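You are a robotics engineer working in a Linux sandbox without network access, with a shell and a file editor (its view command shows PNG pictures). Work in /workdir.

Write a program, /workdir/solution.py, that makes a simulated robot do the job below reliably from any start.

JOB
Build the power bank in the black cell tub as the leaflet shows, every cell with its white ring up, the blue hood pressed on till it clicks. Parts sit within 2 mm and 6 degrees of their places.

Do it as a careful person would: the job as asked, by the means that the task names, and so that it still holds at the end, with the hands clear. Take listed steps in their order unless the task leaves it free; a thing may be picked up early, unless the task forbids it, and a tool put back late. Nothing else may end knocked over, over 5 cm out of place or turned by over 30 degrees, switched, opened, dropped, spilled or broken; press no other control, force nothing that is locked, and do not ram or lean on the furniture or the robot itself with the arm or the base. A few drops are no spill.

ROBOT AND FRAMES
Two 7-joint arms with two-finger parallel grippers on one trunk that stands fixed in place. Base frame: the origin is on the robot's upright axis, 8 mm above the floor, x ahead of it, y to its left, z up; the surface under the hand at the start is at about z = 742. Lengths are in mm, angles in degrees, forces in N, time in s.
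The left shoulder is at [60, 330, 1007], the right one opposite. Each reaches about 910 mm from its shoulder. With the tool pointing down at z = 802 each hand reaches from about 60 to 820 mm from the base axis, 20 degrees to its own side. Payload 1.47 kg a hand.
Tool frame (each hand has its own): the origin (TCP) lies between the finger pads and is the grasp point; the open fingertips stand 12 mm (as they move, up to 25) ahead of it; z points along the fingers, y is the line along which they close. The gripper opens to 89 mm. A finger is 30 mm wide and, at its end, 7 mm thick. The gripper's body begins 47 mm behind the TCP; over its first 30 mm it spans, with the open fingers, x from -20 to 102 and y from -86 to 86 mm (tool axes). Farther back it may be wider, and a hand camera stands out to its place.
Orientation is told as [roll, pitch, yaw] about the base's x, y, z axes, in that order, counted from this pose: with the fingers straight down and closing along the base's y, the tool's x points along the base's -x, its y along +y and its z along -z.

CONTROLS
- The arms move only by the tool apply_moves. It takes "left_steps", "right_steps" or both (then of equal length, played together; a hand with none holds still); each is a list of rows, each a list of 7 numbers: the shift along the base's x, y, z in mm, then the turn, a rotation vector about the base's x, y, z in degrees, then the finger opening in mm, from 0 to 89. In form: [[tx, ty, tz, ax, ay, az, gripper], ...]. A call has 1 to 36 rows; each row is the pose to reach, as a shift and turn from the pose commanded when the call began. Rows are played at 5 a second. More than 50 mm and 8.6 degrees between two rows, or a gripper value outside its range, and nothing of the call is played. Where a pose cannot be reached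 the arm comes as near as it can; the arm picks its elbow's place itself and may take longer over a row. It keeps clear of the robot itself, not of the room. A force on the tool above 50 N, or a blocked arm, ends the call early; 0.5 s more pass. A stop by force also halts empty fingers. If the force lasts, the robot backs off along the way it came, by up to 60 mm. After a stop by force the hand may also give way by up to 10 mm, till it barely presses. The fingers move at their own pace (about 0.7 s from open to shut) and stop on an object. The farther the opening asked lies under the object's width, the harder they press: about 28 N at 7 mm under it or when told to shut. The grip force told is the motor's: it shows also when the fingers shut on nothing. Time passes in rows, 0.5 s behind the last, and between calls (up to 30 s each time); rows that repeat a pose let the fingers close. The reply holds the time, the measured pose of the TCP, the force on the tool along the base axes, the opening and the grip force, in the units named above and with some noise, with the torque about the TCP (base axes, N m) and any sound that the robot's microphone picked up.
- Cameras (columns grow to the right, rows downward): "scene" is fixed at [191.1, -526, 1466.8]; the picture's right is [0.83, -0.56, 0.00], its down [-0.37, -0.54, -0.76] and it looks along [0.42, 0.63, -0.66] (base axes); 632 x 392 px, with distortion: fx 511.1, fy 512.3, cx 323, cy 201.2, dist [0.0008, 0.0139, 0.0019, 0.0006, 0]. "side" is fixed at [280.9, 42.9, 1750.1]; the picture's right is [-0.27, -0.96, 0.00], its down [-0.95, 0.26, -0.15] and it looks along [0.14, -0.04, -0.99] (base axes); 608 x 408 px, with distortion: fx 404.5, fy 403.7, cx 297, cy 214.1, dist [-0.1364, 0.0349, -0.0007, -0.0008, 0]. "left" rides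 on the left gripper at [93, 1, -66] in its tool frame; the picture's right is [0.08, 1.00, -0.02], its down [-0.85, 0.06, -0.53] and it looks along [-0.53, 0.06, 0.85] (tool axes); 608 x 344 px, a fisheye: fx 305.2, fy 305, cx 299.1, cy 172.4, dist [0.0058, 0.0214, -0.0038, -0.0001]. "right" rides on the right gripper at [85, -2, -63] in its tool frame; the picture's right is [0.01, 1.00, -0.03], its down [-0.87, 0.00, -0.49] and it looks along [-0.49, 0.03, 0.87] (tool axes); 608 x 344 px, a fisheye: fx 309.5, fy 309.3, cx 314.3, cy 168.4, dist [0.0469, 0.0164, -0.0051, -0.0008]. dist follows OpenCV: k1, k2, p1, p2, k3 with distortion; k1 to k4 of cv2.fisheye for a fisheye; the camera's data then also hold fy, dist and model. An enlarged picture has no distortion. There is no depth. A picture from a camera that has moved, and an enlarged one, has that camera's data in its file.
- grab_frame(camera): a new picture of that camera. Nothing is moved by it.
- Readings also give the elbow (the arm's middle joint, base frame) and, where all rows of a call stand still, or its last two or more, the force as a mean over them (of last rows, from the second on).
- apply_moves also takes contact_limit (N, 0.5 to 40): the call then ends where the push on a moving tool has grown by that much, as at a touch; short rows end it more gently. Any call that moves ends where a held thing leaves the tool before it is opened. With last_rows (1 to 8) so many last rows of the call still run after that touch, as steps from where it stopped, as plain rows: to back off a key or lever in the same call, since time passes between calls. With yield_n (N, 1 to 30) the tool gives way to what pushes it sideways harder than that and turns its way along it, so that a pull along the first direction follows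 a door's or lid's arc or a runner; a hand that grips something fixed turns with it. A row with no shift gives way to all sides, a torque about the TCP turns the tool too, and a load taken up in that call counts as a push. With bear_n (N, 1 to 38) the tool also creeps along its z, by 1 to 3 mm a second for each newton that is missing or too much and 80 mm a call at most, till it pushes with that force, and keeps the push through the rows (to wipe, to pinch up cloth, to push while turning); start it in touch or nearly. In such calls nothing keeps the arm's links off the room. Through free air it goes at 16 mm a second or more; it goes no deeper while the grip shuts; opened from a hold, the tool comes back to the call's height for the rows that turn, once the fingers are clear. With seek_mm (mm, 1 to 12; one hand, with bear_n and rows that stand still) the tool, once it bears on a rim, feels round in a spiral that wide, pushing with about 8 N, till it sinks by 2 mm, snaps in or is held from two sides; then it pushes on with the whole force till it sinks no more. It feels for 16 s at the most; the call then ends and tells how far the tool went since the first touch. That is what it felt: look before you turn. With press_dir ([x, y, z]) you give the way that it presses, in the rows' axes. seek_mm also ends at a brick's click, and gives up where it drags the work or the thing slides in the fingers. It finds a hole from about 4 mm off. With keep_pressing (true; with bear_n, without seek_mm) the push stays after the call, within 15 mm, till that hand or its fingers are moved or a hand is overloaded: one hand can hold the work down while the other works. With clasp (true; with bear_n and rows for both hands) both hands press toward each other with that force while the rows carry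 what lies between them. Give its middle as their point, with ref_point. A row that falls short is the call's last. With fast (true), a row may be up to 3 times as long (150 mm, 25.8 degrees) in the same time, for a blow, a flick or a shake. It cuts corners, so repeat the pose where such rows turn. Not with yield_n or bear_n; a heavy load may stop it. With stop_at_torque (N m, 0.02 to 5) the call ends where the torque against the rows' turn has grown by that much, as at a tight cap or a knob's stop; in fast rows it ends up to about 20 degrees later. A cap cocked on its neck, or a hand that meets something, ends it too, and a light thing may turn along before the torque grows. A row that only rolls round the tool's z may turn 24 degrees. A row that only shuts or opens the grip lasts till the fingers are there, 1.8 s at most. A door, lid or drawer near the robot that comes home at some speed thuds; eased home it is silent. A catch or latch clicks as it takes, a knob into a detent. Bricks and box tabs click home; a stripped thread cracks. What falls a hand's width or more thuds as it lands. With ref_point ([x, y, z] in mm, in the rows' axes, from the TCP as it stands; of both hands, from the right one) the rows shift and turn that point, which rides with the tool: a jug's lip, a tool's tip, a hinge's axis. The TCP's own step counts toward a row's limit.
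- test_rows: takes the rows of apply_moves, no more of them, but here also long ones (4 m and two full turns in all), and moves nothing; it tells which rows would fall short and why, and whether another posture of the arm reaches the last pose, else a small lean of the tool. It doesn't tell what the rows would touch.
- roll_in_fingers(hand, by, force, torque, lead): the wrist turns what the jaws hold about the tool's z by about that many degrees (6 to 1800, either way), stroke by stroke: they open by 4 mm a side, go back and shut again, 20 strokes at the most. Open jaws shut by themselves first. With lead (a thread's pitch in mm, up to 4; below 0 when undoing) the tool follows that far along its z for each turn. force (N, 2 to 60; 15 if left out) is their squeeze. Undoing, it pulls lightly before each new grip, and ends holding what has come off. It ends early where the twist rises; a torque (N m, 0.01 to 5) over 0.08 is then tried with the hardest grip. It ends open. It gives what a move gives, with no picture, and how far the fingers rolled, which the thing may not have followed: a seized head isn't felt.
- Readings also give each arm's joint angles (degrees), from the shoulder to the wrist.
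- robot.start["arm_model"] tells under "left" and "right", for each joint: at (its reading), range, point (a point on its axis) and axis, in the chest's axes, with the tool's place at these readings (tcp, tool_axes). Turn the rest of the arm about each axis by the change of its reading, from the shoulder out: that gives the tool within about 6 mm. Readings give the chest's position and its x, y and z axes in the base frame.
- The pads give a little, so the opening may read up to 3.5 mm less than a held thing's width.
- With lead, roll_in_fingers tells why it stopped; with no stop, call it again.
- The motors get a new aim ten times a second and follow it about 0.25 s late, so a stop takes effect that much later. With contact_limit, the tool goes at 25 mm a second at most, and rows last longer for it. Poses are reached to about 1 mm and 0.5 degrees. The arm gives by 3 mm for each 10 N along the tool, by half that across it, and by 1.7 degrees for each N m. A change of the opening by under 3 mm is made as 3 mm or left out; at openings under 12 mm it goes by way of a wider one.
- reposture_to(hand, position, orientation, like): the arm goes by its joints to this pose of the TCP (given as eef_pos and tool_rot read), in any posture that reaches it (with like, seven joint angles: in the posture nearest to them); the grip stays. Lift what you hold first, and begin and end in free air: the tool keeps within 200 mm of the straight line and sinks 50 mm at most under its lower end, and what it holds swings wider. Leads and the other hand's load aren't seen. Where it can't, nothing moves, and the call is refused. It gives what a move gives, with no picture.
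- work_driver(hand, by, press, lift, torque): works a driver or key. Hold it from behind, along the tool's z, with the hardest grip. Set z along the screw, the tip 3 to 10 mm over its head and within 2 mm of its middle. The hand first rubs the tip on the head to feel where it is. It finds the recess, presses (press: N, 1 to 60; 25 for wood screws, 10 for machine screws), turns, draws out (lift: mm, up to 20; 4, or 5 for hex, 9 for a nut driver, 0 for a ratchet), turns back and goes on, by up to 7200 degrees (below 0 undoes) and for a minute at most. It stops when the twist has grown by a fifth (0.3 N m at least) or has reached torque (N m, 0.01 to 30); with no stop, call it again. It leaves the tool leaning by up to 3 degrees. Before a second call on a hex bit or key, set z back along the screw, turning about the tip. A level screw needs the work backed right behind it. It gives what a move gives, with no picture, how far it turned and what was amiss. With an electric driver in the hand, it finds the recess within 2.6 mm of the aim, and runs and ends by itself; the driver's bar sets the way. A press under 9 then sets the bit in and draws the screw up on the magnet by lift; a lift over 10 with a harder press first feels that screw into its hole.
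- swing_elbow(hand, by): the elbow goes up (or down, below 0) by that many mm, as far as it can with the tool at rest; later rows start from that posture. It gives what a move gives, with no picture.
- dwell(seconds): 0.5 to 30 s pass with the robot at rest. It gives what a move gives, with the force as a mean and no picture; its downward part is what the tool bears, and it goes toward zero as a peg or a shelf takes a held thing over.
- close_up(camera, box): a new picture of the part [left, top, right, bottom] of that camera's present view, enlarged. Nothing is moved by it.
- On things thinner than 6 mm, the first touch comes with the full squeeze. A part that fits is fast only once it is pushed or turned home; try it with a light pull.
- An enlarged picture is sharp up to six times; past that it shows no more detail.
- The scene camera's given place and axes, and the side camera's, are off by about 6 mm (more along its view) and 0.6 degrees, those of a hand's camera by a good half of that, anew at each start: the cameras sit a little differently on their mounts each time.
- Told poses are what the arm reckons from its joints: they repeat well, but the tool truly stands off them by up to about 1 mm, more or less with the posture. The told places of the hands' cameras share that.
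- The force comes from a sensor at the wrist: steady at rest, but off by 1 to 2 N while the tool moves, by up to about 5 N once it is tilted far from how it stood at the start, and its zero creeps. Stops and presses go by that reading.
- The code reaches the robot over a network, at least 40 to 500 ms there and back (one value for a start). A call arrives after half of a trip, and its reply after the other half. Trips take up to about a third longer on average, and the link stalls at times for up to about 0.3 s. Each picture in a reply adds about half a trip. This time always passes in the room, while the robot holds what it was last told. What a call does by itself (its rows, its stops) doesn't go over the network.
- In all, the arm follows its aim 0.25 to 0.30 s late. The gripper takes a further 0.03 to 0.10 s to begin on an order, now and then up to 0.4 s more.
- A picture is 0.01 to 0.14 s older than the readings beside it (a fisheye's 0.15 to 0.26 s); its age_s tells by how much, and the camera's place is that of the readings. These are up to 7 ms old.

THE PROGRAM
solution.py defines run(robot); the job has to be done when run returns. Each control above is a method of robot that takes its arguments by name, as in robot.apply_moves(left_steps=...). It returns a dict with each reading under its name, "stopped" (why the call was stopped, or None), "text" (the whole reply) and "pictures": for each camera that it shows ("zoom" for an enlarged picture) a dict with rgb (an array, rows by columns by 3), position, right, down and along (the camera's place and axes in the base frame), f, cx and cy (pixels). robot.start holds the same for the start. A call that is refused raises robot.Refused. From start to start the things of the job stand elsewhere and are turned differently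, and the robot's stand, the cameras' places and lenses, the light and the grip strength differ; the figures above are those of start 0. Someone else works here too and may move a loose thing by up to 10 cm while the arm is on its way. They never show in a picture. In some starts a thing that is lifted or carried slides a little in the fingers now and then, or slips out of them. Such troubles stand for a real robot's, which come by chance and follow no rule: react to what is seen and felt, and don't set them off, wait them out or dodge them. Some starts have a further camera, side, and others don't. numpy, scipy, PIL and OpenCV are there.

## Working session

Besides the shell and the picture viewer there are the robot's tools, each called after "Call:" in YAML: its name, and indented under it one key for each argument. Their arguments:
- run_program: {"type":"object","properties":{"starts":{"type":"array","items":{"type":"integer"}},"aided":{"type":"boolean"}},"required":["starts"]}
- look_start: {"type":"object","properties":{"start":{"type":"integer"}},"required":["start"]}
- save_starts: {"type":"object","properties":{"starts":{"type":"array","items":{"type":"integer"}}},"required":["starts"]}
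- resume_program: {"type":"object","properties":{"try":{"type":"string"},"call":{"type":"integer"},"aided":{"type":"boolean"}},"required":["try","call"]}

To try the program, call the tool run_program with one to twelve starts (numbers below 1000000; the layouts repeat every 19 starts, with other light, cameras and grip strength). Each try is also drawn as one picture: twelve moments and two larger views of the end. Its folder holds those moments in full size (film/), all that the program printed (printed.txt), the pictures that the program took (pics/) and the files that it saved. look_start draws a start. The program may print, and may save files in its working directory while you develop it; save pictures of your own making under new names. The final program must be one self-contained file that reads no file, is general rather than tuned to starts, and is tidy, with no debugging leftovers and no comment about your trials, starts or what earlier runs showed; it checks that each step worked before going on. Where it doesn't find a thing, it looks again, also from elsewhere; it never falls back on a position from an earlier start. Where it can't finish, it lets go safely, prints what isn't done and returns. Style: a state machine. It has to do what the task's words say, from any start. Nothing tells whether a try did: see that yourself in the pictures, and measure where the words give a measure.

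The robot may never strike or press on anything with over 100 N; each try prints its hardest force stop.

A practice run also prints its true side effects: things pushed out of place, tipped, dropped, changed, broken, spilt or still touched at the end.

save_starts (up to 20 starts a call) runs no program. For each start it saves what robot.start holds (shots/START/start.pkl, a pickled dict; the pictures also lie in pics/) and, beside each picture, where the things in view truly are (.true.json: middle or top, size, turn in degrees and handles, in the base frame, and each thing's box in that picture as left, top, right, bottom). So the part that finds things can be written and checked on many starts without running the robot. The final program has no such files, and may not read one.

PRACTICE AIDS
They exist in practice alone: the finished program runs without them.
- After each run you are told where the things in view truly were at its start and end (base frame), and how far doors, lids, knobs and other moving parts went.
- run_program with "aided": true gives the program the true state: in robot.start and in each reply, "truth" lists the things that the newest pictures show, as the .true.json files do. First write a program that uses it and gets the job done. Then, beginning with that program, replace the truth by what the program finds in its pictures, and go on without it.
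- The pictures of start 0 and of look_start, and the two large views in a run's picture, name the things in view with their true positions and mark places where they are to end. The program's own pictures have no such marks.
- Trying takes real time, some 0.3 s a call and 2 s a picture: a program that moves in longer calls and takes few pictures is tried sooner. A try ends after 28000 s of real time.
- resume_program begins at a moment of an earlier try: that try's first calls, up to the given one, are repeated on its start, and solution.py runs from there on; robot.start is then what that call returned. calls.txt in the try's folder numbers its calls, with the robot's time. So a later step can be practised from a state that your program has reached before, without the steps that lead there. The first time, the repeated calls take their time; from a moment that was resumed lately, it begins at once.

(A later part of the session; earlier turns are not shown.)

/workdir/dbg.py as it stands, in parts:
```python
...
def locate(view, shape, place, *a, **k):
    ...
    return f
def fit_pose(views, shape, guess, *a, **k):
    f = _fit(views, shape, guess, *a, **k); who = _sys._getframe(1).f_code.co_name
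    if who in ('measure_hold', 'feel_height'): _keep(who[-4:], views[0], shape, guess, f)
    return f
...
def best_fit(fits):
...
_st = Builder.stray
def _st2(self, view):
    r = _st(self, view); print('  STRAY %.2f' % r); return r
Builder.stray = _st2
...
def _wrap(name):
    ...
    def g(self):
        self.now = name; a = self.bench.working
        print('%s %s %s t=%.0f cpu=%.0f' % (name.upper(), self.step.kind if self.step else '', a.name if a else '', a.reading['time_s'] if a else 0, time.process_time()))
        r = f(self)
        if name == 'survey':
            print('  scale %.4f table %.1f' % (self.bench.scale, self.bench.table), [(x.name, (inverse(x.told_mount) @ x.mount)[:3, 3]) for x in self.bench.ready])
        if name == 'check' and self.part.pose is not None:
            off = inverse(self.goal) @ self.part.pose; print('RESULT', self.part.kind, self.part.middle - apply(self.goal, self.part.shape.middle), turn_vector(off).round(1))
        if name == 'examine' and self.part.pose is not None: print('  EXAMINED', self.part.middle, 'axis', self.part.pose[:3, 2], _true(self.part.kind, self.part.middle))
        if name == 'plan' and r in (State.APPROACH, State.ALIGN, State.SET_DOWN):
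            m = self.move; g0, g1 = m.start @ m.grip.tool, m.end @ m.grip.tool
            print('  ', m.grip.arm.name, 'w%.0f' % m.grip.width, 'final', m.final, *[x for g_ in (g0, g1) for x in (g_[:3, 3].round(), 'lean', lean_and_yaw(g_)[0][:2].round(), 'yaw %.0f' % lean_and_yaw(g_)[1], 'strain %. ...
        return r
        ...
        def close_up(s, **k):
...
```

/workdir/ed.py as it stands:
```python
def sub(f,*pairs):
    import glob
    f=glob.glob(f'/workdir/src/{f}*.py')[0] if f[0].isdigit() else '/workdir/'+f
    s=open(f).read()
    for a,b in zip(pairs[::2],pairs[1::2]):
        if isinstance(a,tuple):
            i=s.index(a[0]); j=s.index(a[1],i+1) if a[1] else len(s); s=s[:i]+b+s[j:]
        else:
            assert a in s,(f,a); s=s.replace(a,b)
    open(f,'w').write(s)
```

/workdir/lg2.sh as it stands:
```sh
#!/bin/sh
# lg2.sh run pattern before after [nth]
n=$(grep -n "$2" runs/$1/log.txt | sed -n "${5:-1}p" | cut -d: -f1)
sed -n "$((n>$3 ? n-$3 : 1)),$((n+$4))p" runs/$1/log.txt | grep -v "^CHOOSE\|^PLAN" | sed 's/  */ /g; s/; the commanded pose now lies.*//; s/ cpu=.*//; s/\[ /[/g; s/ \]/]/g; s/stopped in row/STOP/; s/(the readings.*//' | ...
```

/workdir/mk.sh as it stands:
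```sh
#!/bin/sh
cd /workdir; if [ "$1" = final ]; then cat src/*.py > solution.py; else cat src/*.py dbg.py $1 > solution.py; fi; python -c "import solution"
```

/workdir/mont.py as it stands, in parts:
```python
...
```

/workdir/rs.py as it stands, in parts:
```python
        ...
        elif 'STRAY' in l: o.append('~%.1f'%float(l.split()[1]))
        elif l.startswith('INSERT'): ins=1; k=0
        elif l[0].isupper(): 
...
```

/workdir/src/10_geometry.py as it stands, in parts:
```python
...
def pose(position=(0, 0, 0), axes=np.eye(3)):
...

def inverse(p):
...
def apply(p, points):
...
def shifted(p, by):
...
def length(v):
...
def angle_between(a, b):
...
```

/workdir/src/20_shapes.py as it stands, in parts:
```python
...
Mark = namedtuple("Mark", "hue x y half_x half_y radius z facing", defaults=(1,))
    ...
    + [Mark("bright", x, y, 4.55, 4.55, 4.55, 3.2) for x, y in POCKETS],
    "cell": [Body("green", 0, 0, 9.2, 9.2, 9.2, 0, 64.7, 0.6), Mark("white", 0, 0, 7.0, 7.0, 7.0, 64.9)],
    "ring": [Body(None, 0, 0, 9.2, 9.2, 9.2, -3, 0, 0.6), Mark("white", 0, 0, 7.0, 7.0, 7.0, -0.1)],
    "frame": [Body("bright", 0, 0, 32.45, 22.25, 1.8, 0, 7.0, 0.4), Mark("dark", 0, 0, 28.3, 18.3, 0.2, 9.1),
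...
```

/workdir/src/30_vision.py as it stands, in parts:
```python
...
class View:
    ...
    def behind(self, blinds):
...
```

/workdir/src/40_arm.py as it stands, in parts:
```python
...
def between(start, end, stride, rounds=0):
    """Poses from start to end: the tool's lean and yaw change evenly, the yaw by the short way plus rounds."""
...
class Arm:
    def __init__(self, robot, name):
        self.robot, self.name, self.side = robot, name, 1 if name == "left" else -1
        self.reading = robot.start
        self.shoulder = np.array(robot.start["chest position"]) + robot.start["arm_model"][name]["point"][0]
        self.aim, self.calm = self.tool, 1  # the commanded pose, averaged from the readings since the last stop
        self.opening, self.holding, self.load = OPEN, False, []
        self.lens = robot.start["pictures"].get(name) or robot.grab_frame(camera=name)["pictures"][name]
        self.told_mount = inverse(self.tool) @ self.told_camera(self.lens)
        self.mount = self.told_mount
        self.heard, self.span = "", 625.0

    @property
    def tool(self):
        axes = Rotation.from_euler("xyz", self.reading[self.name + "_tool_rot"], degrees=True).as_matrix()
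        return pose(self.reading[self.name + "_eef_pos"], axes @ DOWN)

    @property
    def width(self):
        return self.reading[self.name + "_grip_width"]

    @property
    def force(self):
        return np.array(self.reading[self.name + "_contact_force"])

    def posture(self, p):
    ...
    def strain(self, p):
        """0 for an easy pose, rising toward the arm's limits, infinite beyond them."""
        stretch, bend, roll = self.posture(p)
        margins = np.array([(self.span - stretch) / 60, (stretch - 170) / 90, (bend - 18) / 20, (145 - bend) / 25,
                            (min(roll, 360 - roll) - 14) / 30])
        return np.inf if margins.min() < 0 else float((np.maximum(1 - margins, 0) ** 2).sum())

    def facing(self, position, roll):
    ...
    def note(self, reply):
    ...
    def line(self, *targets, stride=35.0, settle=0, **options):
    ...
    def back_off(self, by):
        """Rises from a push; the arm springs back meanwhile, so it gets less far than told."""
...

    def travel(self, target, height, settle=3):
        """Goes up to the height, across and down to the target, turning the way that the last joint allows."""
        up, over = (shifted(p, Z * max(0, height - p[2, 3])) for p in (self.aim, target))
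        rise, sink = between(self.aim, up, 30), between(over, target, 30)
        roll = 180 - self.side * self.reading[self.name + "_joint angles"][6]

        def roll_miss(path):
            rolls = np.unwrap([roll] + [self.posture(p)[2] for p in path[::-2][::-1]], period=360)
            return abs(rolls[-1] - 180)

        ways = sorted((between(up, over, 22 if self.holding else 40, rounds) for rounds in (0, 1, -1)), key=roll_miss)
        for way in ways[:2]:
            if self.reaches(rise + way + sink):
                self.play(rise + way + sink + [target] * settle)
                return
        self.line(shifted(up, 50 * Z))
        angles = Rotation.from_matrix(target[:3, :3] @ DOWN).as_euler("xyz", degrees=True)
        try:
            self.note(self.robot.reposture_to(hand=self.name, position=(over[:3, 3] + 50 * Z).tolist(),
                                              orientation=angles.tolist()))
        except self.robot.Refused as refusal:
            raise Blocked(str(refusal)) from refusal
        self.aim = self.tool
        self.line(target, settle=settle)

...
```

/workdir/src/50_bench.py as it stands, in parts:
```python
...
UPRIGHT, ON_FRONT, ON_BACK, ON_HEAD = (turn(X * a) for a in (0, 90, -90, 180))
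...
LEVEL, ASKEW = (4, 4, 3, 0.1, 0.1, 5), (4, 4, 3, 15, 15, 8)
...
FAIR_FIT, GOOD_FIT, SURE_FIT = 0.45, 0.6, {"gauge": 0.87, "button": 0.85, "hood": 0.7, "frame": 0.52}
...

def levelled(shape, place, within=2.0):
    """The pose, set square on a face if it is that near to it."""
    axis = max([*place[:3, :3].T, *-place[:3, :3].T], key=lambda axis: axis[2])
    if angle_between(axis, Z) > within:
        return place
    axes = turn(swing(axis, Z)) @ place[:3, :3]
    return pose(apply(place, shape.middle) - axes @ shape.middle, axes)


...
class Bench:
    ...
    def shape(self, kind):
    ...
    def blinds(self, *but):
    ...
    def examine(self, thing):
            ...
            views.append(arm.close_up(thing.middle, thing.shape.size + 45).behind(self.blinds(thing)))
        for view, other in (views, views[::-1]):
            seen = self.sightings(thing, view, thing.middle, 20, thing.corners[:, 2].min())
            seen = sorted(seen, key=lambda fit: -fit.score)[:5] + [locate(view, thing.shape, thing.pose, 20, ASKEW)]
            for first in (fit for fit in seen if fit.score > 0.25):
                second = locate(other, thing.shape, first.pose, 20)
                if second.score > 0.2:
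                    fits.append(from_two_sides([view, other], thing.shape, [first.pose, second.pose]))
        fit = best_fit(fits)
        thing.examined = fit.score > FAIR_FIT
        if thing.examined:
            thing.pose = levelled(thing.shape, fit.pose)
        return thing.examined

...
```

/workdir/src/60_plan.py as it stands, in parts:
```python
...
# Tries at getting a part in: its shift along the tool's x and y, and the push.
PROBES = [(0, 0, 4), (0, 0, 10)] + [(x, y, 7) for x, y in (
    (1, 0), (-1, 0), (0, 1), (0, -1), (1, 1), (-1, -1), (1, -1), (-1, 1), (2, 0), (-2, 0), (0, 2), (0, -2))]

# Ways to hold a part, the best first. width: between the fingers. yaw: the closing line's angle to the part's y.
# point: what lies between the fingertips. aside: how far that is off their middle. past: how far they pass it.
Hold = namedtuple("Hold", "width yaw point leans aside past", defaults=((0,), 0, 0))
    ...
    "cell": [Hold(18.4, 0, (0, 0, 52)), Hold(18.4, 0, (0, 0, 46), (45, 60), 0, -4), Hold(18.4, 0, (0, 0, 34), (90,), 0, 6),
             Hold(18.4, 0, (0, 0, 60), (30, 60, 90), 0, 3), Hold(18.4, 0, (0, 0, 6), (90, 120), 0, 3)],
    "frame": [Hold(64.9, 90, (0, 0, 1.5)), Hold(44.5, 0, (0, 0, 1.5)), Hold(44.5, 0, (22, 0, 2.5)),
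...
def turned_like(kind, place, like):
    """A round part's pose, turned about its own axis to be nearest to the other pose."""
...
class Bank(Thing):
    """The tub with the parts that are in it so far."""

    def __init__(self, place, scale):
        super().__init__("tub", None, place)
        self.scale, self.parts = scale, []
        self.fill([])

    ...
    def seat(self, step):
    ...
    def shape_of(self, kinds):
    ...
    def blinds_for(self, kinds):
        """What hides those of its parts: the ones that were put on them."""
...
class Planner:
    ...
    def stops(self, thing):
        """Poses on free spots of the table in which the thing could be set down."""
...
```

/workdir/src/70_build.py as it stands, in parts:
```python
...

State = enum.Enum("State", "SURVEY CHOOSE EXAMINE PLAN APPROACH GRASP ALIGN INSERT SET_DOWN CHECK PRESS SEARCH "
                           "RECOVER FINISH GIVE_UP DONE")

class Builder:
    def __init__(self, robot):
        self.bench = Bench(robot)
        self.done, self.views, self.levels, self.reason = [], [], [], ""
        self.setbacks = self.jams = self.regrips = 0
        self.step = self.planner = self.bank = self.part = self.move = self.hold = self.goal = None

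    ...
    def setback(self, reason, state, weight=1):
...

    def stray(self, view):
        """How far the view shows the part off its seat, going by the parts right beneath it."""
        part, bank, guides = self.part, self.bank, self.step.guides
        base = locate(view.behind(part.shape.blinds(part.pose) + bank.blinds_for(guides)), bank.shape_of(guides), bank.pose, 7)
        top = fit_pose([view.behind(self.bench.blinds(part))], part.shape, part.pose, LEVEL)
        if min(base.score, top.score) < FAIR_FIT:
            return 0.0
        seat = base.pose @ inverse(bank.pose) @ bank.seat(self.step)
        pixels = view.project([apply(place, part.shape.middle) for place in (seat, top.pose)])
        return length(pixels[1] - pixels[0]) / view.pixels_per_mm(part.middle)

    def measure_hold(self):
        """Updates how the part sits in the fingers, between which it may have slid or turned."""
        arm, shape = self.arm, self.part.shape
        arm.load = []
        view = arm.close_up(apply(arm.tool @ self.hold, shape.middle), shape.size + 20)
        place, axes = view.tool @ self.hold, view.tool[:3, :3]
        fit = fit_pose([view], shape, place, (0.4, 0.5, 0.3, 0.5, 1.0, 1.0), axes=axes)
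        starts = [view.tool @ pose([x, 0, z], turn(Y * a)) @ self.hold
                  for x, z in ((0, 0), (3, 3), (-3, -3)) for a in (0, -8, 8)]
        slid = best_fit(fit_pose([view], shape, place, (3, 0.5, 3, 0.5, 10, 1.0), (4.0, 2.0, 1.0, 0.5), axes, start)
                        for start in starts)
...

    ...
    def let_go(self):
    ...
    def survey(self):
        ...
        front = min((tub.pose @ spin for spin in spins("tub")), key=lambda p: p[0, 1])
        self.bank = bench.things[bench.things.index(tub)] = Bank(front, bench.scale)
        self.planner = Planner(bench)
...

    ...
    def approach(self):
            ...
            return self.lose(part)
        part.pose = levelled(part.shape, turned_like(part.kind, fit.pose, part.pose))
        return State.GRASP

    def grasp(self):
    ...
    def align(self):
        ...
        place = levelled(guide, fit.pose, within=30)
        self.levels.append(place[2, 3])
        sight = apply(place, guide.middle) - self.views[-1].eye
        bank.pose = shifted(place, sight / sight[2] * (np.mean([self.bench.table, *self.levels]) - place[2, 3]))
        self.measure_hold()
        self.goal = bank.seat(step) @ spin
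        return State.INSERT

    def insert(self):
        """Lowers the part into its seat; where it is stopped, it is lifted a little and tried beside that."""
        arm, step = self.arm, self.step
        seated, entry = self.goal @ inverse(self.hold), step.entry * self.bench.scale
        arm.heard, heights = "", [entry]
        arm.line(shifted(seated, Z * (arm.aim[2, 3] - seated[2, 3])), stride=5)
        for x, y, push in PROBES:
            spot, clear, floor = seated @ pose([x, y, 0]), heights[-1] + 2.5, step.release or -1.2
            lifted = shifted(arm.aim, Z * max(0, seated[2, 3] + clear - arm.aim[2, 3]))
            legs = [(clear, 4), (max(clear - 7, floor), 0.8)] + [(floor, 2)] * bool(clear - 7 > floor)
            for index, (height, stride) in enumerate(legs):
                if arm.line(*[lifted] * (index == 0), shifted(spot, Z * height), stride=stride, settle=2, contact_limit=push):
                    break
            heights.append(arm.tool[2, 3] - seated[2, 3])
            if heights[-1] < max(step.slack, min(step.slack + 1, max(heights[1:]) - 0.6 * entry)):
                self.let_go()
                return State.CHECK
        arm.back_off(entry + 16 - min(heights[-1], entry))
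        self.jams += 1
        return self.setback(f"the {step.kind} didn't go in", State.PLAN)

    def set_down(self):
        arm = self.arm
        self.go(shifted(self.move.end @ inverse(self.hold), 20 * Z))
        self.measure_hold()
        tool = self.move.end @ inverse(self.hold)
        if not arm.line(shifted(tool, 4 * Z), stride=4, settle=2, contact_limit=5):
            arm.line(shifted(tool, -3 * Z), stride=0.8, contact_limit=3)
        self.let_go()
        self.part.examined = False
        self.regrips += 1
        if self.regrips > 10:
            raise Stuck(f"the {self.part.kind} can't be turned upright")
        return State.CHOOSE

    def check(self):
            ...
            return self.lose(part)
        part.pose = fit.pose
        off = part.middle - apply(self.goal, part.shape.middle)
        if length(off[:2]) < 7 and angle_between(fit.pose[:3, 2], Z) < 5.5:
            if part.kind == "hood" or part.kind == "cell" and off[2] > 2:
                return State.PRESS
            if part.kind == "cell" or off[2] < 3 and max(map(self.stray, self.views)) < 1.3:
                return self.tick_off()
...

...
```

```bash
cd /workdir && cat > a.py <<'E'
from ed import sub
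sub('20','''Mark("white", 0, 0, 7.0, 7.0, 7.0, 64.9)],
    "ring"''','''Mark("white", 0, 0, 7.0, 7.0, 7.0, 64.9),
             Mark("dark", 0, 0, 4.35, 4.35, 4.35, 64.9), Mark("white", 0, 0, 8.3, 8.3, 8.3, 0, -1)],
    "ring"''')
sub('40','self.heard, self.span = "", 625.0','self.heard, self.span, self.missed = "", 625.0, []',
'''    @property
    def force(self):''','''    @property
    def joints(self):
        return self.reading[self.name + "_joint angles"]

    @property
    def force(self):''',
'''"""0 for an easy pose, rising toward the arm's limits, infinite beyond them."""''','''"""0 for an easy pose; more near the arm's limits or places that it missed; infinite beyond the limits."""''',
'''        return np.inf if margins.min() < 0 else float((np.maximum(1 - margins, 0) ** 2).sum())
''','''        misses = sum(length(p[:2, 3] - place) < 90 for place in self.missed)
        return np.inf if margins.min() < 0 else float((np.maximum(1 - margins, 0) ** 2).sum()) + misses ** 2
''',
('    def travel(self','        def roll_miss'),'''    def raise_elbow(self):
        with contextlib.suppress(self.robot.Refused):
            self.note(self.robot.swing_elbow(hand=self.name, by=200))
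        self.aim, self.calm = self.tool, 1

    def travel(self, target, height, settle=3):
        """Goes up to the height, across and down to the target, turning the way that the last joint allows.

        Long moves let the elbow sag sideways, which costs reach; then it is raised first.
        """
        up, over = (shifted(p, Z * max(0, height - p[2, 3])) for p in (self.aim, target))
        for _ in range(2):
            if abs(self.joints[2]) > 32 and abs(self.joints[1]) > 15:
                self.line(up)
                self.raise_elbow()
        rise, sink = between(self.aim, up, 30), between(over, target, 30)
        roll = 180 - self.side * self.joints[6]

''',
'''        self.line(shifted(up, 50 * Z))
''','''        self.missed.append(target[:2, 3])
        self.line(shifted(up, Z * max(0, height + 50 - up[2, 3])))
''')
sub('50','''def levelled(shape''','''def by_its_ends(views, thing, fit):
    """A cell looks much the same either way round: gives that fit, or the reversed one if its ends match better."""
    if thing.kind != "cell" or fit.pose is None:
        return fit
    reverse = fit_pose(views, thing.shape, fit.pose @ pose(Z * thing.shape.height, ON_HEAD), LEVEL)
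    return reverse if reverse.score > fit.score else fit


def levelled(shape''',
'''        fit = best_fit(fits)
        thing.examined''','''        fit = by_its_ends(views, thing, best_fit(fits))
        thing.examined''')
sub('60','''Hold(18.4, 0, (0, 0, 60), (30, 60, 90), 0, 3), Hold(18.4, 0, (0, 0, 6), (90, 120), 0, 3)],''','''Hold(18.4, 0, (0, 0, 60), (30, 60, 90), 0, 3), Hold(18.4, 0, (0, 0, 19), (120, 135), 0, -4),
             Hold(18.4, 0, (0, 0, 6), (90, 120), 0, 3), Hold(18.4, 0, (0, 0, 13), (180,))],''',
('PROBES = ','# Ways to hold'),'''PROBES = [(0, 0, 4), (0, 0, 5), (0, 0, 10)] + [(x, y, 6) for x, y in (
    (0.8, 0), (-0.8, 0), (0, 0.8), (0, -0.8), (1.6, 0), (-1.6, 0), (1, 1), (-1, -1), (1, -1), (-1, 1))]

''')
sub('70','self.done, self.views, self.levels, self.reason','self.done, self.views, self.stops, self.reason',
('    def stray(self','    def measure_hold'),'''    def stray(self):
        """How far the last views show the part off its seat, going by the parts right beneath it."""
        part, bank, guides = self.part, self.bank, self.step.guides
        near, far = (view.behind(part.shape.blinds(part.pose) + bank.blinds_for(guides)) for view in self.views)
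        base = locate(far, bank.shape_of(guides), bank.pose, 7)
        if base.score > FAIR_FIT:
            base = fit_pose([near, far], bank.shape_of(guides), base.pose, LEVEL, (1.0, 0.5))
        if base.score < GOOD_FIT:
            return 0.0
        return length(part.middle - apply(base.pose @ inverse(bank.pose) @ bank.seat(self.step), part.shape.middle))

''',
'''        part.pose = levelled(part.shape, turned_like(part.kind, fit.pose, part.pose))
        return State.GRASP
''','''        place = by_its_ends(self.views, part, fit).pose
        as_planned = angle_between(place[:3, 2], part.pose[:3, 2]) < 20
        part.pose = levelled(part.shape, turned_like(part.kind, place, part.pose))
        return State.GRASP if as_planned else self.setback(f"the {part.kind} lies another way round", State.PLAN)
''',
('        self.levels.append','    def set_down'),'''        sight = apply(place, guide.middle) - self.views[-1].eye
        bank.pose = shifted(place, sight / sight[2] * (bank.level - place[2, 3]) * (1 - 0.85 * fit.score ** 2))
        bank.level = bank.pose[2, 3]
        self.measure_hold()
        self.goal, self.stops, self.arm.heard = bank.seat(step) @ spin, [], ""
        return State.INSERT

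    def insert(self):
        """Lowers the part into its seat, and lets go if it has gone deep enough."""
        arm, step = self.arm, self.step
        x, y, push = PROBES[len(self.stops)]
        seated, entry = self.goal @ inverse(self.hold) @ pose([x, y, 0]), step.entry * self.bench.scale
        clear, floor = [entry, *self.stops][-1] + 2.5, step.release or -1.2
        arm.line(shifted(seated, Z * (arm.aim[2, 3] - seated[2, 3])), stride=5)
        for height, stride in [(clear, 4), (max(clear - 7, floor), 0.8)] + [(floor, 2)] * bool(clear - 7 > floor):
            if arm.line(shifted(seated, Z * height), stride=stride, settle=2, contact_limit=push):
                break
        self.stops.append(arm.tool[2, 3] - seated[2, 3])
        if self.stops[-1] < np.clip(max(self.stops) - 0.6 * entry, step.slack, step.slack + 1):
            self.let_go()
            return State.CHECK
        if len(self.stops) < len(PROBES):
            return State.ADJUST
        arm.back_off(entry + 16 - min(self.stops[-1], entry))
        self.jams += 1
        return self.setback(f"the {step.kind} didn't go in", State.PLAN)

    def adjust(self):
        """Lifts the stopped part a little and sights its seat again, at the height at which the rim was felt."""
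        arm, bank, step = self.arm, self.bank, self.step
        arm.back_off(3.5 + 0.3 * max(arm.force[2], 0))
        felt = max(self.stops) - step.entry * self.bench.scale
        guide, guess = bank.shape_of(step.guides), shifted(bank.pose, Z * felt * (abs(felt) < 2.5))
        view = arm.close_up(apply(guess, guide.middle), guide.size + 20)
        fit = fit_pose([view.behind(self.bench.blinds(bank) + bank.blinds_for(step.guides))], guide, guess,
                       (2, 2, 0.05, 0.1, 0.1, 1.5))
        if fit.score > GOOD_FIT and fit.seen > 50:
            place = shifted(fit.pose, Z * (bank.pose[2, 3] - fit.pose[2, 3]))
            self.goal, bank.pose = place @ inverse(bank.pose) @ self.goal, place
        if len(self.stops) % 3 == 0:
            self.measure_hold()
        return State.INSERT

''',
'''        part.pose = fit.pose
        off''','''        part.pose = by_its_ends(self.views, part, fit).pose
        off''',
'angle_between(fit.pose[:3, 2], Z) < 5.5','angle_between(part.pose[:3, 2], Z) < 5.5',
'max(map(self.stray, self.views)) < 1.3','self.stray() < self.step.slack',
'INSERT SET_DOWN CHECK PRESS SEARCH "\n                           "RECOVER','INSERT ADJUST SET_DOWN CHECK PRESS "\n                           "SEARCH RECOVER')
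sub('60','''    def __init__(self, place, scale):
        super().__init__("tub", None, place)
        self.scale, self.parts = scale, []''','''    def __init__(self, place, scale, level):
        super().__init__("tub", None, place)
        self.scale, self.level, self.parts = scale, level, []''')
sub('70','Bank(front, bench.scale)','Bank(front, bench.scale, bench.table)')
sub('dbg.py','def _st2(self, view):\n    r = _st(self, view)','def _st2(self):\n    r = _st(self)',
"time.process_time()))","time.process_time()), np.round(a.joints[:3]) if a else '')",
"('measure_hold', 'feel_height')","('measure_hold', 'feel_height', 'adjust')")
sub('rs.py',"elif l.startswith('INSERT'): ins=1; k=0","elif l.startswith('ADJUST'): o.append('+')\n        elif 'Traceback' in l: o.append('CRASH')\n        elif l.startswith('INSERT'): ins=0; k=0")
E
python a.py && ./mk.sh
```

```text
(no output)
```

Call:
run_program:
  starts: [7,8,9,12,13,14]
  aided: true

```text
start 7: the program ran to its end; ended at 740 s after 464 calls; force stops 0; side effects: none; picture: runs/025_start7/film.png
truly, at the start (base frame, mm): black cell tub middle [369.0, 118.0, 769.0], turned 128.0 degrees; green round cell middle [495.0, 140.0, 791.0], turned 87.0 degrees; green round cell middle [472.0, 101.0, 791.0], turned -77.0 degrees; green round cell middle [534.0, 117.0, 791.0], turned 45.0 degrees; green round cell middle [511.0, 78.0, 791.0], turned -150.0 degrees; green round cell middle [572.0, 94.0, 791.0], turned 173.0 degrees; green round cell middle [549.0, 55.0, 791.0], turned 168.0 degrees; white contact frame middle [407.0, -93.0, 764.0], turned -76.0 degrees; power board middle [471.0, -101.0, 772.0], turned -97.0 degrees; charge gauge middle [528.0, -84.0, 770.0], turned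 -97.0 degrees; orange push button middle [523.0, -132.0, 773.0], turned -130.0 degrees; blue hood middle [485.0, -226.0, 777.0], turned -64.0 degrees; grey board rest middle [464.0, -100.0, 761.0], turned -97.0 degrees; grey cell rack middle [522.0, 98.0, 764.0], turned -121.0 degrees; leaflet middle [784.0, 1.0, 889.0], turned -94.0 degrees
truly, at the end (base frame, mm): black cell tub middle [371.0, 120.0, 769.0], turned 129.0 degrees; green round cell middle [363.0, 114.0, 788.0], turned 163.0 degrees; green round cell middle [375.0, 99.0, 788.0], turned -108.0 degrees; green round cell middle [390.0, 111.0, 788.0], turned 124.0 degrees; green round cell middle [351.0, 129.0, 788.0], turned -142.0 degrees; green round cell middle [366.0, 141.0, 788.0], turned -170.0 degrees; green round cell middle [378.0, 126.0, 788.0], turned 136.0 degrees; white contact frame middle [371.0, 120.0, 818.0], turned -51.0 degrees; power board middle [371.0, 120.0, 826.0], turned 129.0 degrees; charge gauge middle [383.0, 118.0, 826.0], turned -51.0 degrees; orange push button middle [367.0, 136.0, 828.0], turned 152.0 degrees; blue hood middle [371.0, 120.0, 797.0], turned 129.0 degrees
The power bank is built.

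start 8: the program ran to its end; ended at 855 s after 518 calls; force stops 0; side effects: none; picture: runs/025_start8/film.png
truly, at the start (base frame, mm): black cell tub middle [387.0, 32.0, 762.0], turned -152.0 degrees; green round cell middle [319.0, 196.0, 784.0], turned 127.0 degrees; green round cell middle [327.0, 150.0, 784.0], turned 153.0 degrees; green round cell middle [365.0, 203.0, 784.0], turned 124.0 degrees; green round cell middle [372.0, 158.0, 784.0], turned -38.0 degrees; green round cell middle [410.0, 211.0, 784.0], turned 123.0 degrees; green round cell middle [417.0, 166.0, 784.0], turned -163.0 degrees; white contact frame middle [387.0, -133.0, 758.0], turned 140.0 degrees; power board middle [438.0, -96.0, 766.0], turned 167.0 degrees; charge gauge middle [448.0, -53.0, 765.0], turned -44.0 degrees; orange push button middle [485.0, -88.0, 767.0], turned 141.0 degrees; blue hood middle [504.0, 56.0, 771.0], turned -73.0 degrees; grey board rest middle [426.0, -111.0, 754.0], turned -44.0 degrees; grey cell rack middle [368.0, 181.0, 757.0], turned -80.0 degrees; leaflet middle [762.0, 53.0, 874.0], turned -96.0 degrees
truly, at the end (base frame, mm): black cell tub middle [389.0, 34.0, 762.0], turned -153.0 degrees; green round cell middle [394.0, 26.0, 781.0], turned 40.0 degrees; green round cell middle [384.0, 42.0, 781.0], turned -8.0 degrees; green round cell middle [376.0, 16.0, 781.0], turned 60.0 degrees; green round cell middle [367.0, 34.0, 781.0], turned 176.0 degrees; green round cell middle [411.0, 34.0, 781.0], turned -8.0 degrees; green round cell middle [402.0, 51.0, 781.0], turned 36.0 degrees; white contact frame middle [389.0, 34.0, 812.0], turned -153.0 degrees; power board middle [389.0, 34.0, 820.0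], turned 27.0 degrees; charge gauge middle [385.0, 23.0, 820.0], turned 27.0 degrees; orange push button middle [406.0, 35.0, 822.0], turned 64.0 degrees; blue hood middle [389.0, 34.0, 791.0], turned 27.0 degrees; grey parts rest middle [567.0, -528.0, 754.0], turned -91.0 degrees
The power bank is built.

start 9: the program ran to its end; ended at 1107 s after 634 calls; force stops 0; side effects: none; picture: runs/025_start9/film.png
truly, at the start (base frame, mm): black cell tub middle [333.0, -244.0, 768.0], turned -135.0 degrees; green round cell middle [522.0, 32.0, 791.0], turned 163.0 degrees; green round cell middle [535.0, -11.0, 791.0], turned 63.0 degrees; green round cell middle [565.0, 46.0, 791.0], turned 173.0 degrees; green round cell middle [579.0, 3.0, 791.0], turned -139.0 degrees; green round cell middle [608.0, 60.0, 791.0], turned 18.0 degrees; green round cell middle [622.0, 17.0, 791.0], turned 172.0 degrees; white contact frame middle [452.0, -236.0, 765.0], turned -90.0 degrees; power board middle [504.0, -261.0, 774.0], turned -100.0 degrees; charge gauge middle [556.0, -247.0, 772.0], turned -100.0 degrees; orange push button middle [548.0, -295.0, 774.0], turned 47.0 degrees; blue hood middle [514.0, -101.0, 777.0], turned -139.0 degrees; grey board rest middle [499.0, -260.0, 761.0], turned -100.0 degrees; grey cell rack middle [572.0, 24.0, 764.0], turned -72.0 degrees
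truly, at the end (base frame, mm): black cell tub middle [334.0, -244.0, 768.0], turned -135.0 degrees; green round cell middle [327.0, -238.0, 788.0], turned 129.0 degrees; green round cell middle [313.0, -251.0, 788.0], turned 57.0 degrees; green round cell middle [327.0, -265.0, 788.0], turned 123.0 degrees; green round cell middle [340.0, -224.0, 788.0], turned -146.0 degrees; green round cell middle [354.0, -238.0, 788.0], turned 6.0 degrees; green round cell middle [341.0, -251.0, 788.0], turned -166.0 degrees; white contact frame middle [334.0, -245.0, 818.0], turned -135.0 degrees; power board middle [506.0, -262.0, 774.0], turned -100.0 degrees; charge gauge middle [556.0, -247.0, 772.0], turned -100.0 degrees; orange push button middle [548.0, -295.0, 774.0], turned 47.0 degrees; blue hood middle [514.0, -101.0, 777.0], turned -139.0 degrees
Setback: the cell slipped out of the fingers
Setback: the board slipped out of the fingers
Not done: board, gauge, button, hood - not found: tub

start 12: the program ran to its end; ended at 1045 s after 564 calls; force stops 0; side effects: none; picture: runs/025_start12/film.png
truly, at the start (base frame, mm): black cell tub middle [533.0, 137.0, 757.0], turned -150.0 degrees; green round cell middle [359.0, 47.0, 779.0], turned 25.0 degrees; green round cell middle [380.0, 8.0, 779.0], turned -9.0 degrees; green round cell middle [398.0, 68.0, 779.0], turned 168.0 degrees; green round cell middle [419.0, 29.0, 779.0], turned 108.0 degrees; green round cell middle [436.0, 90.0, 779.0], turned 32.0 degrees; green round cell middle [458.0, 51.0, 779.0], turned -44.0 degrees; white contact frame middle [357.0, -101.0, 754.0], turned 74.0 degrees; power board middle [415.0, -127.0, 763.0], turned -113.0 degrees; charge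 gauge middle [469.0, -124.0, 761.0], turned -113.0 degrees; orange push button middle [450.0, -169.0, 763.0], turned -102.0 degrees; blue hood middle [663.0, 176.0, 766.0], turned 41.0 degrees; grey board rest middle [409.0, -125.0, 750.0], turned -113.0 degrees; grey cell rack middle [408.0, 49.0, 753.0], turned -61.0 degrees
truly, at the end (base frame, mm): black cell tub middle [535.0, 138.0, 757.0], turned -148.0 degrees; green round cell middle [540.0, 131.0, 776.0], turned 15.0 degrees; green round cell middle [556.0, 140.0, 776.0], turned 0.0 degrees; green round cell middle [546.0, 156.0, 776.0], turned 135.0 degrees; green round cell middle [524.0, 120.0, 776.0], turned 21.0 degrees; green round cell middle [514.0, 136.0, 776.0], turned -1.0 degrees; green round cell middle [530.0, 147.0, 776.0], turned -143.0 degrees; white contact frame middle [535.0, 139.0, 806.0], turned 32.0 degrees; power board middle [535.0, 139.0, 814.0], turned 32.0 degrees; charge gauge middle [531.0, 127.0, 814.0], turned -149.0 degrees; orange push button middle [551.0, 141.0, 816.0], turned -99.0 degrees; blue hood middle [535.0, 138.0, 785.0], turned 32.0 degrees
Setback: the gauge slipped out of the fingers
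The power bank is built.

start 13: the program ran to its end; ended at 689 s after 487 calls; force stops 0; side effects: none; picture: runs/025_start13/film.png
truly, at the start (base frame, mm): black cell tub middle [375.0, 46.0, 774.0], turned 134.0 degrees; green round cell middle [458.0, 243.0, 796.0], turned -86.0 degrees; green round cell middle [455.0, 198.0, 796.0], turned 27.0 degrees; green round cell middle [503.0, 240.0, 796.0], turned 13.0 degrees; green round cell middle [500.0, 195.0, 796.0], turned 128.0 degrees; green round cell middle [548.0, 237.0, 796.0], turned 178.0 degrees; green round cell middle [544.0, 192.0, 796.0], turned 167.0 degrees; white contact frame middle [323.0, -160.0, 770.0], turned 122.0 degrees; power board middle [374.0, -111.0, 779.0], turned 73.0 degrees; charge gauge middle [398.0, -64.0, 777.0], turned -56.0 degrees; orange push button middle [426.0, -105.0, 779.0], turned -8.0 degrees; blue hood middle [287.0, 155.0, 782.0], turned 71.0 degrees; grey board rest middle [361.0, -117.0, 767.0], turned -56.0 degrees; grey cell rack middle [501.0, 217.0, 769.0], turned -94.0 degrees; leaflet middle [747.0, 73.0, 900.0], turned -97.0 degrees
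truly, at the end (base frame, mm): black cell tub middle [374.0, 45.0, 774.0], turned 134.0 degrees; green round cell middle [353.0, 52.0, 793.0], turned -38.0 degrees; green round cell middle [380.0, 24.0, 793.0], turned -15.0 degrees; green round cell middle [381.0, 51.0, 793.0], turned 55.0 degrees; green round cell middle [367.0, 38.0, 793.0], turned 76.0 degrees; green round cell middle [367.0, 65.0, 793.0], turned -145.0 degrees; green round cell middle [394.0, 37.0, 793.0], turned -58.0 degrees; white contact frame middle [374.0, 44.0, 823.0], turned -46.0 degrees; power board middle [374.0, 44.0, 831.0], turned 133.0 degrees; charge gauge middle [386.0, 42.0, 831.0], turned -47.0 degrees; orange push button middle [368.0, 59.0, 833.0], turned -130.0 degrees; blue hood middle [374.0, 45.0, 802.0], turned 134.0 degrees
The power bank is built.

start 14: the program ran to its end; ended at 996 s after 650 calls; force stops 0; side effects: none; picture: runs/025_start14/film.png
truly, at the start (base frame, mm): black cell tub middle [484.0, -5.0, 774.0], turned 17.0 degrees; green round cell middle [346.0, 128.0, 797.0], turned -152.0 degrees; green round cell middle [342.0, 81.0, 797.0], turned 153.0 degrees; green round cell middle [392.0, 125.0, 797.0], turned -157.0 degrees; green round cell middle [389.0, 78.0, 797.0], turned 119.0 degrees; green round cell middle [439.0, 121.0, 797.0], turned 161.0 degrees; green round cell middle [415.0, 60.0, 797.0], turned 1.0 degrees; white contact frame middle [411.0, -246.0, 770.0], turned -59.0 degrees; power board middle [458.0, -208.0, 778.0], turned 128.0 degrees; charge gauge middle [481.0, -155.0, 776.0], turned -43.0 degrees; orange push button middle [518.0, -190.0, 778.0], turned 15.0 degrees; blue hood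 middle [325.0, -39.0, 783.0], turned -18.0 degrees; grey board rest middle [459.0, -214.0, 766.0], turned -43.0 degrees; leaflet middle [739.0, -139.0, 889.0], turned -81.0 degrees; grey cell rack middle [391.0, 101.0, 769.0], turned -94.0 degrees
truly, at the end (base frame, mm): 
Setback: the button didn't go in
Setback: the button didn't go in
Setback: no hand can bring the hood to its seat
Setback: no hand can bring the hood to its seat
Setback: no hand can bring the hood to its seat
Setback: no hand can bring the hood to its seat
Not done: hood - no hand can bring the hood to its seat
```

```bash
cd /workdir; python rs.py 025
```

```text
start7 ce+0.3(1.9) ce+0.4 ce+0.7 ce-2.0 ce+0.2 + ce-1.0 ~0.8 fr+0.4 ~0.5 bo+0.1 ~0.3 ga-0.0 ~0.3 bu-0.2(1.5) down ho+0.6 snap | The power bank is built.
start8 + + ce-0.2 ce-0.5 ce-0.1 + ce+0.0 ce-0.5 + ce+0.3 ~1.3 fr+0.4 ~0.2 bo-0.1 ~0.4 ga-0.1 ~0.2 bu+0.9(1.4) down down SLID ho+2.7 snap | The power bank is built.
start9 ce+0.2 ce-0.5 <cell slipped out of fi> ce-1.4 ce+0.1 ce-0.7 ce-0.8 ~0.0 fr-0.7 <board slipped out of f> | Not done: board, gauge, button, hood - not found: tub
start12 ce+0.7 ce+0.7 ce+0.4 ce+0.1 ce+0.5 + ce+0.3 ~0.0 fr+0.3 ~0.4 bo-0.2 <gauge slipped out of f> ~0.4 ga+0.1 + + ~0.5 bu+0.3 down down SLID + + ho+0.6(1.3) snap | The power bank is built.
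start13 ce-0.0 ce-0.4 ce-0.3 ce-0.4 ce-0.8 ce-0.8 ~1.6 fr-0.6 ~0.2 bo-0.5 ~0.5 ga-0.1 ~0.2 bu-0.2(1.7) down + ho+1.0 snap | The power bank is built.
start14 ce-0.2 ce+0.1 ce-0.5 ce-0.2 ce+0.5 ce-0.3 ~1.2 fr-0.5 ~0.6 bo+0.6 ~0.4 ga-0.1 + + + + + + + + + + + + <button didn't go in> + + + + + + + + + + + + <button didn't go in> down ~0.7 bu+0.6 down <no hand can bring hood> down <no hand can bring hood> <no hand can bring hood> <no hand can bring hood> | Not done: hood - no hand can bring the hood to its seat
```

```bash
cd /workdir && W=130 ./lg2.sh 025_start9 'board slipped' 3 28 | grep -v "hyp"; echo; W=130 ./lg2.sh 025_start14 'APPROACH button' 3 50 | grep -v "hyp" | sed 's/(right hand): touch//;s/(left hand): touch//'
```

```text
 mv [0.16 0.04 0.27] [0.12 0.08 0.11] F [1.1 0.6 0.] w 16.4 4 
 mv [0.13 0.03 0.32] [0.2 0.05 0.1] F [1. 0.6 0.] w 5.6 
 mv [0.06 -0.16 0.27] [-0.04 0.31 0.11] F [1.2 0.8 0.3] w 0.0 
Setback: the board slipped out of the fingers
RECOVER board right t=647
SEARCH board right t=652
 v79 rec board[502. -259.] 0.94 448
 v80 rev 0.38 722 [1.92 1.4 0.41] [0.02 0.02 -0.11]
 v81 rec tub[342. -244.] 0.37 727
 v82 rec tub[230. -396.] 0.15 732
 v83 rec tub[340. -216.] 0.38 727
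 v84 rec tub[446. -228.] 0.17 656
 v85 rec tub[250. -370.] 0.13 757
 v86 rec tub[183. -335.] 0.06 812
 v87 rec tub[549. -181.] 0.07 579
 v88 rec tub[334. -226.] 0.23 721
 v89 rec tub[238. -103.] 0.10 283
 v90 rec tub[685. -104.] 0.20 290
 v91 rec tub[499. -182.] 0.12 641
 v92 rec tub[602. -94.] 0.07 454
 v93 rec tub[249. -69.] 0.12 488
 v94 rec tub[340. -246.] 0.47 725
 v95 rec tub[231. -304.] 0.14 726
 v96 rec tub[342. -212.] 0.27 720
 v97 rec tub[448. -223.] 0.15 665
 v98 rec tub[334. -234.] 0.48 725
 v99 rec tub[192. -184.] 0.11 247
 v100 rec tub[238. -235.] 0.11 764
 v101 rec tub[218. -454.] 0.09 724
 v102 rec tub[229. -335.] 0.12 799
 v103 rec tub[521. -211.] 0.13 655
 v104 rec tub[191. -114.] 0.86 49

 EXAMINED [517.28 -190.14 777.49] axis [0. 0. 1.] true-est [0.7 0.1 0.5] tilt 0
 right w11 final True [511. -195. 800.] lean [-0. 0.] yaw -141 strain 0.0 [494. -12. 857.] lean [0. -0.] yaw -152 strain 0.0
APPROACH button right t=544
 v81 loc 1.00 114 [0.22 -0.04 0.8] [-0.02 0.01 -2.04]
 v82 loc 0.98 124 [-0.32 -0.06 -0.85] [-0.04 -0.01 6.61]
 joint 1.00 [517.37 -190.19 771.58] axis [-0. 0. 1.] yaw 23.98
GRASP button right t=553
 mv [0.17 -0.3 -0.16] [0.06 -0.08 -0.13] F [-0.5 0.5 -0.3] w 22.1 
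 mv [0.17 -0.3 -0.26] [0.06 -0.08 -0.13] F [-0.4 0.7 -0.5] w 21.6 4 
 mv [0.15 -0.27 -0.24] [0.06 -0.07 -0.12] F [-0.3 0.8 -0.5] w 10.8 
 mv [0.07 0.2 0.24] [0.06 -0.08 -0.13] F [-0.3 0.6 -0.5] w 10.8 
ALIGN button right t=560
 v83 loc 0.69 571 [0.15 0.2 0.57] [0.01 -0. 0.12]
 v84 loc 0.89 296 [0.31 0.07 0.2] [0.03 0.01 -0.03]
 joint 0.75 [484.79 -6.06 759.23] axis [0. -0. 1.] yaw 17.64
 v85 hold 0.95 82 [0.27 -0.1 -0.09] [0.12 0.14 -0.06]
 hold [0.2 0.2 0.1] [0.2 -0.1 0.1] tilt 0 true-est [0.5 1. 0.9] tilt 0
INSERT button right t=566
 mv [0.01 -0.05 17.42] [0.06 0.08 0.13] F [-0.6 0.5 -0.3] w 10.8 
 mv [0.08 0.01 4.81] [0.04 0.18 0.13] F [-0.6 0.5 -0.5] w 10.8 4 
 mv [0.33 0.46 3.91] [0.04 0.18 0.13] F [-0.6 0.8 0.3] w 10.8 4 STOP 6 
ADJUST button right t=572
 v86 just 0.88 203 [1.22 0.62 -0.] [0.04 0.01 -0.04]
INSERT button right t=573
 mv [-0.37 -0. 7.01] [-0. 0.19 0.17] F [-0.7 0.9 -0.7] w 10.8 
 mv [-0.35 -0.02 6.98] [0.18 -0.29 -0.33] F [-0.5 0.7 -0.3] w 10.8 5 
 mv [0.24 1.16 3.88] [0.18 -0.29 -0.33] F [-0.4 0.7 0.9] w 10.8 5 STOP 9 
ADJUST button right t=578
 v87 just 0.87 175 [0. 0.01 -0.] [0.04 0.01 -0.07]
INSERT button right t=580
 mv [0.67 -0.14 7.83] [-0.03 0.09 0.14] F [-0.6 0.3 -0.5] w 10.8 
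 mv [-0.43 -0.31 6.13] [-0.03 0.09 0.24] F [-0.4 0.9 -0.1] w 10.8 10 
 mv [0.69 0.28 3.73] [-0.03 0.09 0.24] F [-1.7 -0.2 5.] w 10.8 10 
ADJUST button right t=585
 v88 just 0.85 174 [-0.14 0.3 -0.] [0.01 0.02 -0.04]
 v89 hold 0.93 80 [-0.05 0.02 -0.15] [0.2 1.24 -0.04]
 hold [0.1 0. 0.2] [0.7 -1. 0.] tilt 1 true-est [-0.1 0.4 0.8] tilt 0
INSERT button right t=586
 mv [0.58 0.45 5.34] [0.2 0.13 0.03] F [-0.3 0.4 -0.6] w 10.8 
 mv [0.38 0.56 5.24] [0.3 0.15 0.03] F [-0.1 0.3 -0.3] w 10.8 6 
 mv [1.13 2.15 4.05] [-0.08 -0.02 0.02] F [-0.7 0.7 0.4] w 10.8 6 STOP 9 
ADJUST button right t=592
 v90 just 0.84 166 [0.09 -0.2 -0.] [0.02 0.02 -0.22]
INSERT button right t=593
 mv [-0.28 0.07 7.16] [-0.1 -0.03 0.24] F [-0.5 0.5 -0.5] w 10.8 
 mv [-1.12 -0.61 6.36] [-0.1 -0.03 0.24] F [-0.7 0.7 -0.8] w 10.8 6 
 mv [-0.58 0.19 4.24] [0.38 0.15 -0.25] F [-0.5 0.3 0.8] w 10.8 6 STOP 9 
ADJUST button right t=598
 v91 just 0.82 195 [0.21 0.26 -0.] [0. 0. 0.13]
INSERT button right t=600
 mv [-0.24 -1.07 7.57] [-0.1 -0.03 0.21] F [-0.6 0.6 -0.4] w 10.8 
 mv [0.83 -0.69 6.56] [-0.1 -0.03 0.11] F [-0.5 0.5 -0.3] w 10.8 6 
 mv [0.27 -0.04 3.86] [-0. -0.02 0.21] F [-1.8 0.1 5.1] w 10.8 6 
```

```bash
cd /workdir && W=170 ./lg2.sh 025_start14 'EXAMINE hood' 0 90 | grep -v "hyp\|^ mv"
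```

```text
EXAMINE hood right t=810
 v131 exa 0.77 460
 v132 exa 0.77 460
 EXAMINED [324.72 -39.35 781.93] axis [0.31 0.95 0.] true-est [0.3 0.4 1.1] tilt 90
 left w67 final False [333. -13. 793.] lean [-43. 14.] yaw 72 strain 0.1 [335. -126. 822.] lean [23. -39.] yaw 30 strain 0.0
APPROACH hood left t=445
 v133 loc 0.60 259 [-0.41 0.48 0.8] [0.01 0.02 -0.52]
 v134 loc 1.00 181 [0.42 0.03 0.56] [0.03 -0.03 0.25]
 joint 0.72 [313.44 -73.41 782.58] axis [0.31 0.95 0.] yaw -18.20
GRASP hood left t=844
SET_DOWN hood left t=852
 v135 hold 0.93 180 [0.02 0.51 -0.06] [0.08 -0.47 -0.]
 hold [0.1 0.5 0.] [0.1 -0.5 -0.1] tilt 0 true-est [1.5 0.3 0.6] tilt 179
EXAMINE hood left t=866
 v136 exa 0.67 488
 v137 exa 0.67 488
 EXAMINED [345.6 -120.1 793.9] axis [0. -0. -1.] true-est [0.4 0.1 1.1] tilt 180
Setback: no hand can bring the hood to its seat
EXAMINE hood left t=876
 v138 exa 0.77 482
 v139 exa 0.77 482
 EXAMINED [345.45 -120.74 795.2] axis [0. 0. -1.] true-est [0.5 0.7 -0.2] tilt 180
 left w67 final False [345. -121. 831.] lean [0. -0.] yaw 30 strain 0.0 [345. -120. 831.] lean [-0. -0.] yaw 180 strain 0.0
APPROACH hood left t=894
 v140 loc 0.93 245 [0.03 0.37 1.] [-0.01 0.01 0.03]
 v141 loc 0.77 239 [-0.56 -0.59 -0.77] [0.07 -0.12 -0.07]
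 joint 0.81 [345.79 -120.34 831.06] axis [0. -0. -1.] yaw -60.13
GRASP hood left t=913
SET_DOWN hood left t=921
 v142 hold 0.75 213 [-0.1 -0.18 -0.] [-0.09 -0.24 -0.34]
 hold [0.1 0.2 0.] [-0.1 0.2 0.3] tilt 180 true-est [0.2 1. 0.4] tilt 180
EXAMINE hood left t=938
 v143 exa 0.84 477
 v144 exa 0.84 477
 EXAMINED [345.43 -119.88 794.98] axis [-0. -0. -1.] 
Setback: no hand can bring the hood to its seat
EXAMINE hood left t=946
 v145 exa 0.66 482
 v146 exa 0.66 482
 EXAMINED [345.26 -120.08 795.5] axis [0. 0. -1.] 
Setback: no hand can bring the hood to its seat
```

```bash
cd /workdir && python mont.py /tmp/m.png 4 0.62 runs/025_start9/v0{80,81,94}.jpg runs/025_start14/v0{84,86,87,88}.jpg runs/025_start14/v{131,132,133,134,135}.jpg; grep -A12 "^ALIGN button" runs/025_start14/log.txt | tail -13 | cut -c1-140; grep scale runs/025_start14/log.txt
```

```text
ALIGN button right t=790 cpu=48 [27. 42. 20.]
   v126 loc 0.82 586 [0.75 0.64 1.22] [ 0.01 -0.   -0.04]
   v127 loc 0.84 537 [-0.11  0.13  0.01] [0.02 0.   0.04]
   joint 0.83 [484.59  -4.59 758.81] axis [ 0. -0.  1.] yaw 16.83
   v128 hold 0.93 82 [-0.42  0.24 -0.1 ] [ 0.34  1.07 -0.01]
  hold [0.3 0.2 0.1] [-0.3  1.1  0. ] tilt 1 true-est [0.  0.6 1.2] tilt 3
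INSERT button right t=796 cpu=48 [13. 23. 26.]
     mv [ 0.18 -0.03 17.4 ] [-0.   -0.19 -0.12] F [-0.2  0.1 -0.4] w 10.8 
     mv [ 0.08 -0.05  4.9 ] [-0.   -0.19 -0.12] F [-0.3  0.4 -0.5] w 10.8 4 
     mv [-0.07 -0.29  0.8 ] [-0.   -0.19 -0.12] F [-0.3  0.5 -0.3] w 10.8 4 
     mv [-0.07 -0.29  1.  ] [-0.   -0.19 -0.12] F [-0.3  0.   0.3] w 15.1 
     mv [ 0.05 -0.36 20.  ] [-0.   -0.19 -0.12] F [-0.3  0.1 -0.7] w 15.1 
CHECK button right t=805 cpu=48 [13. 23. 26.]
  scale 0.9721 table 758.4 [('left', array([ 0.24,  0.37, -2.05])), ('right', array([0.93, 5.77, 1.2 ]))]
```

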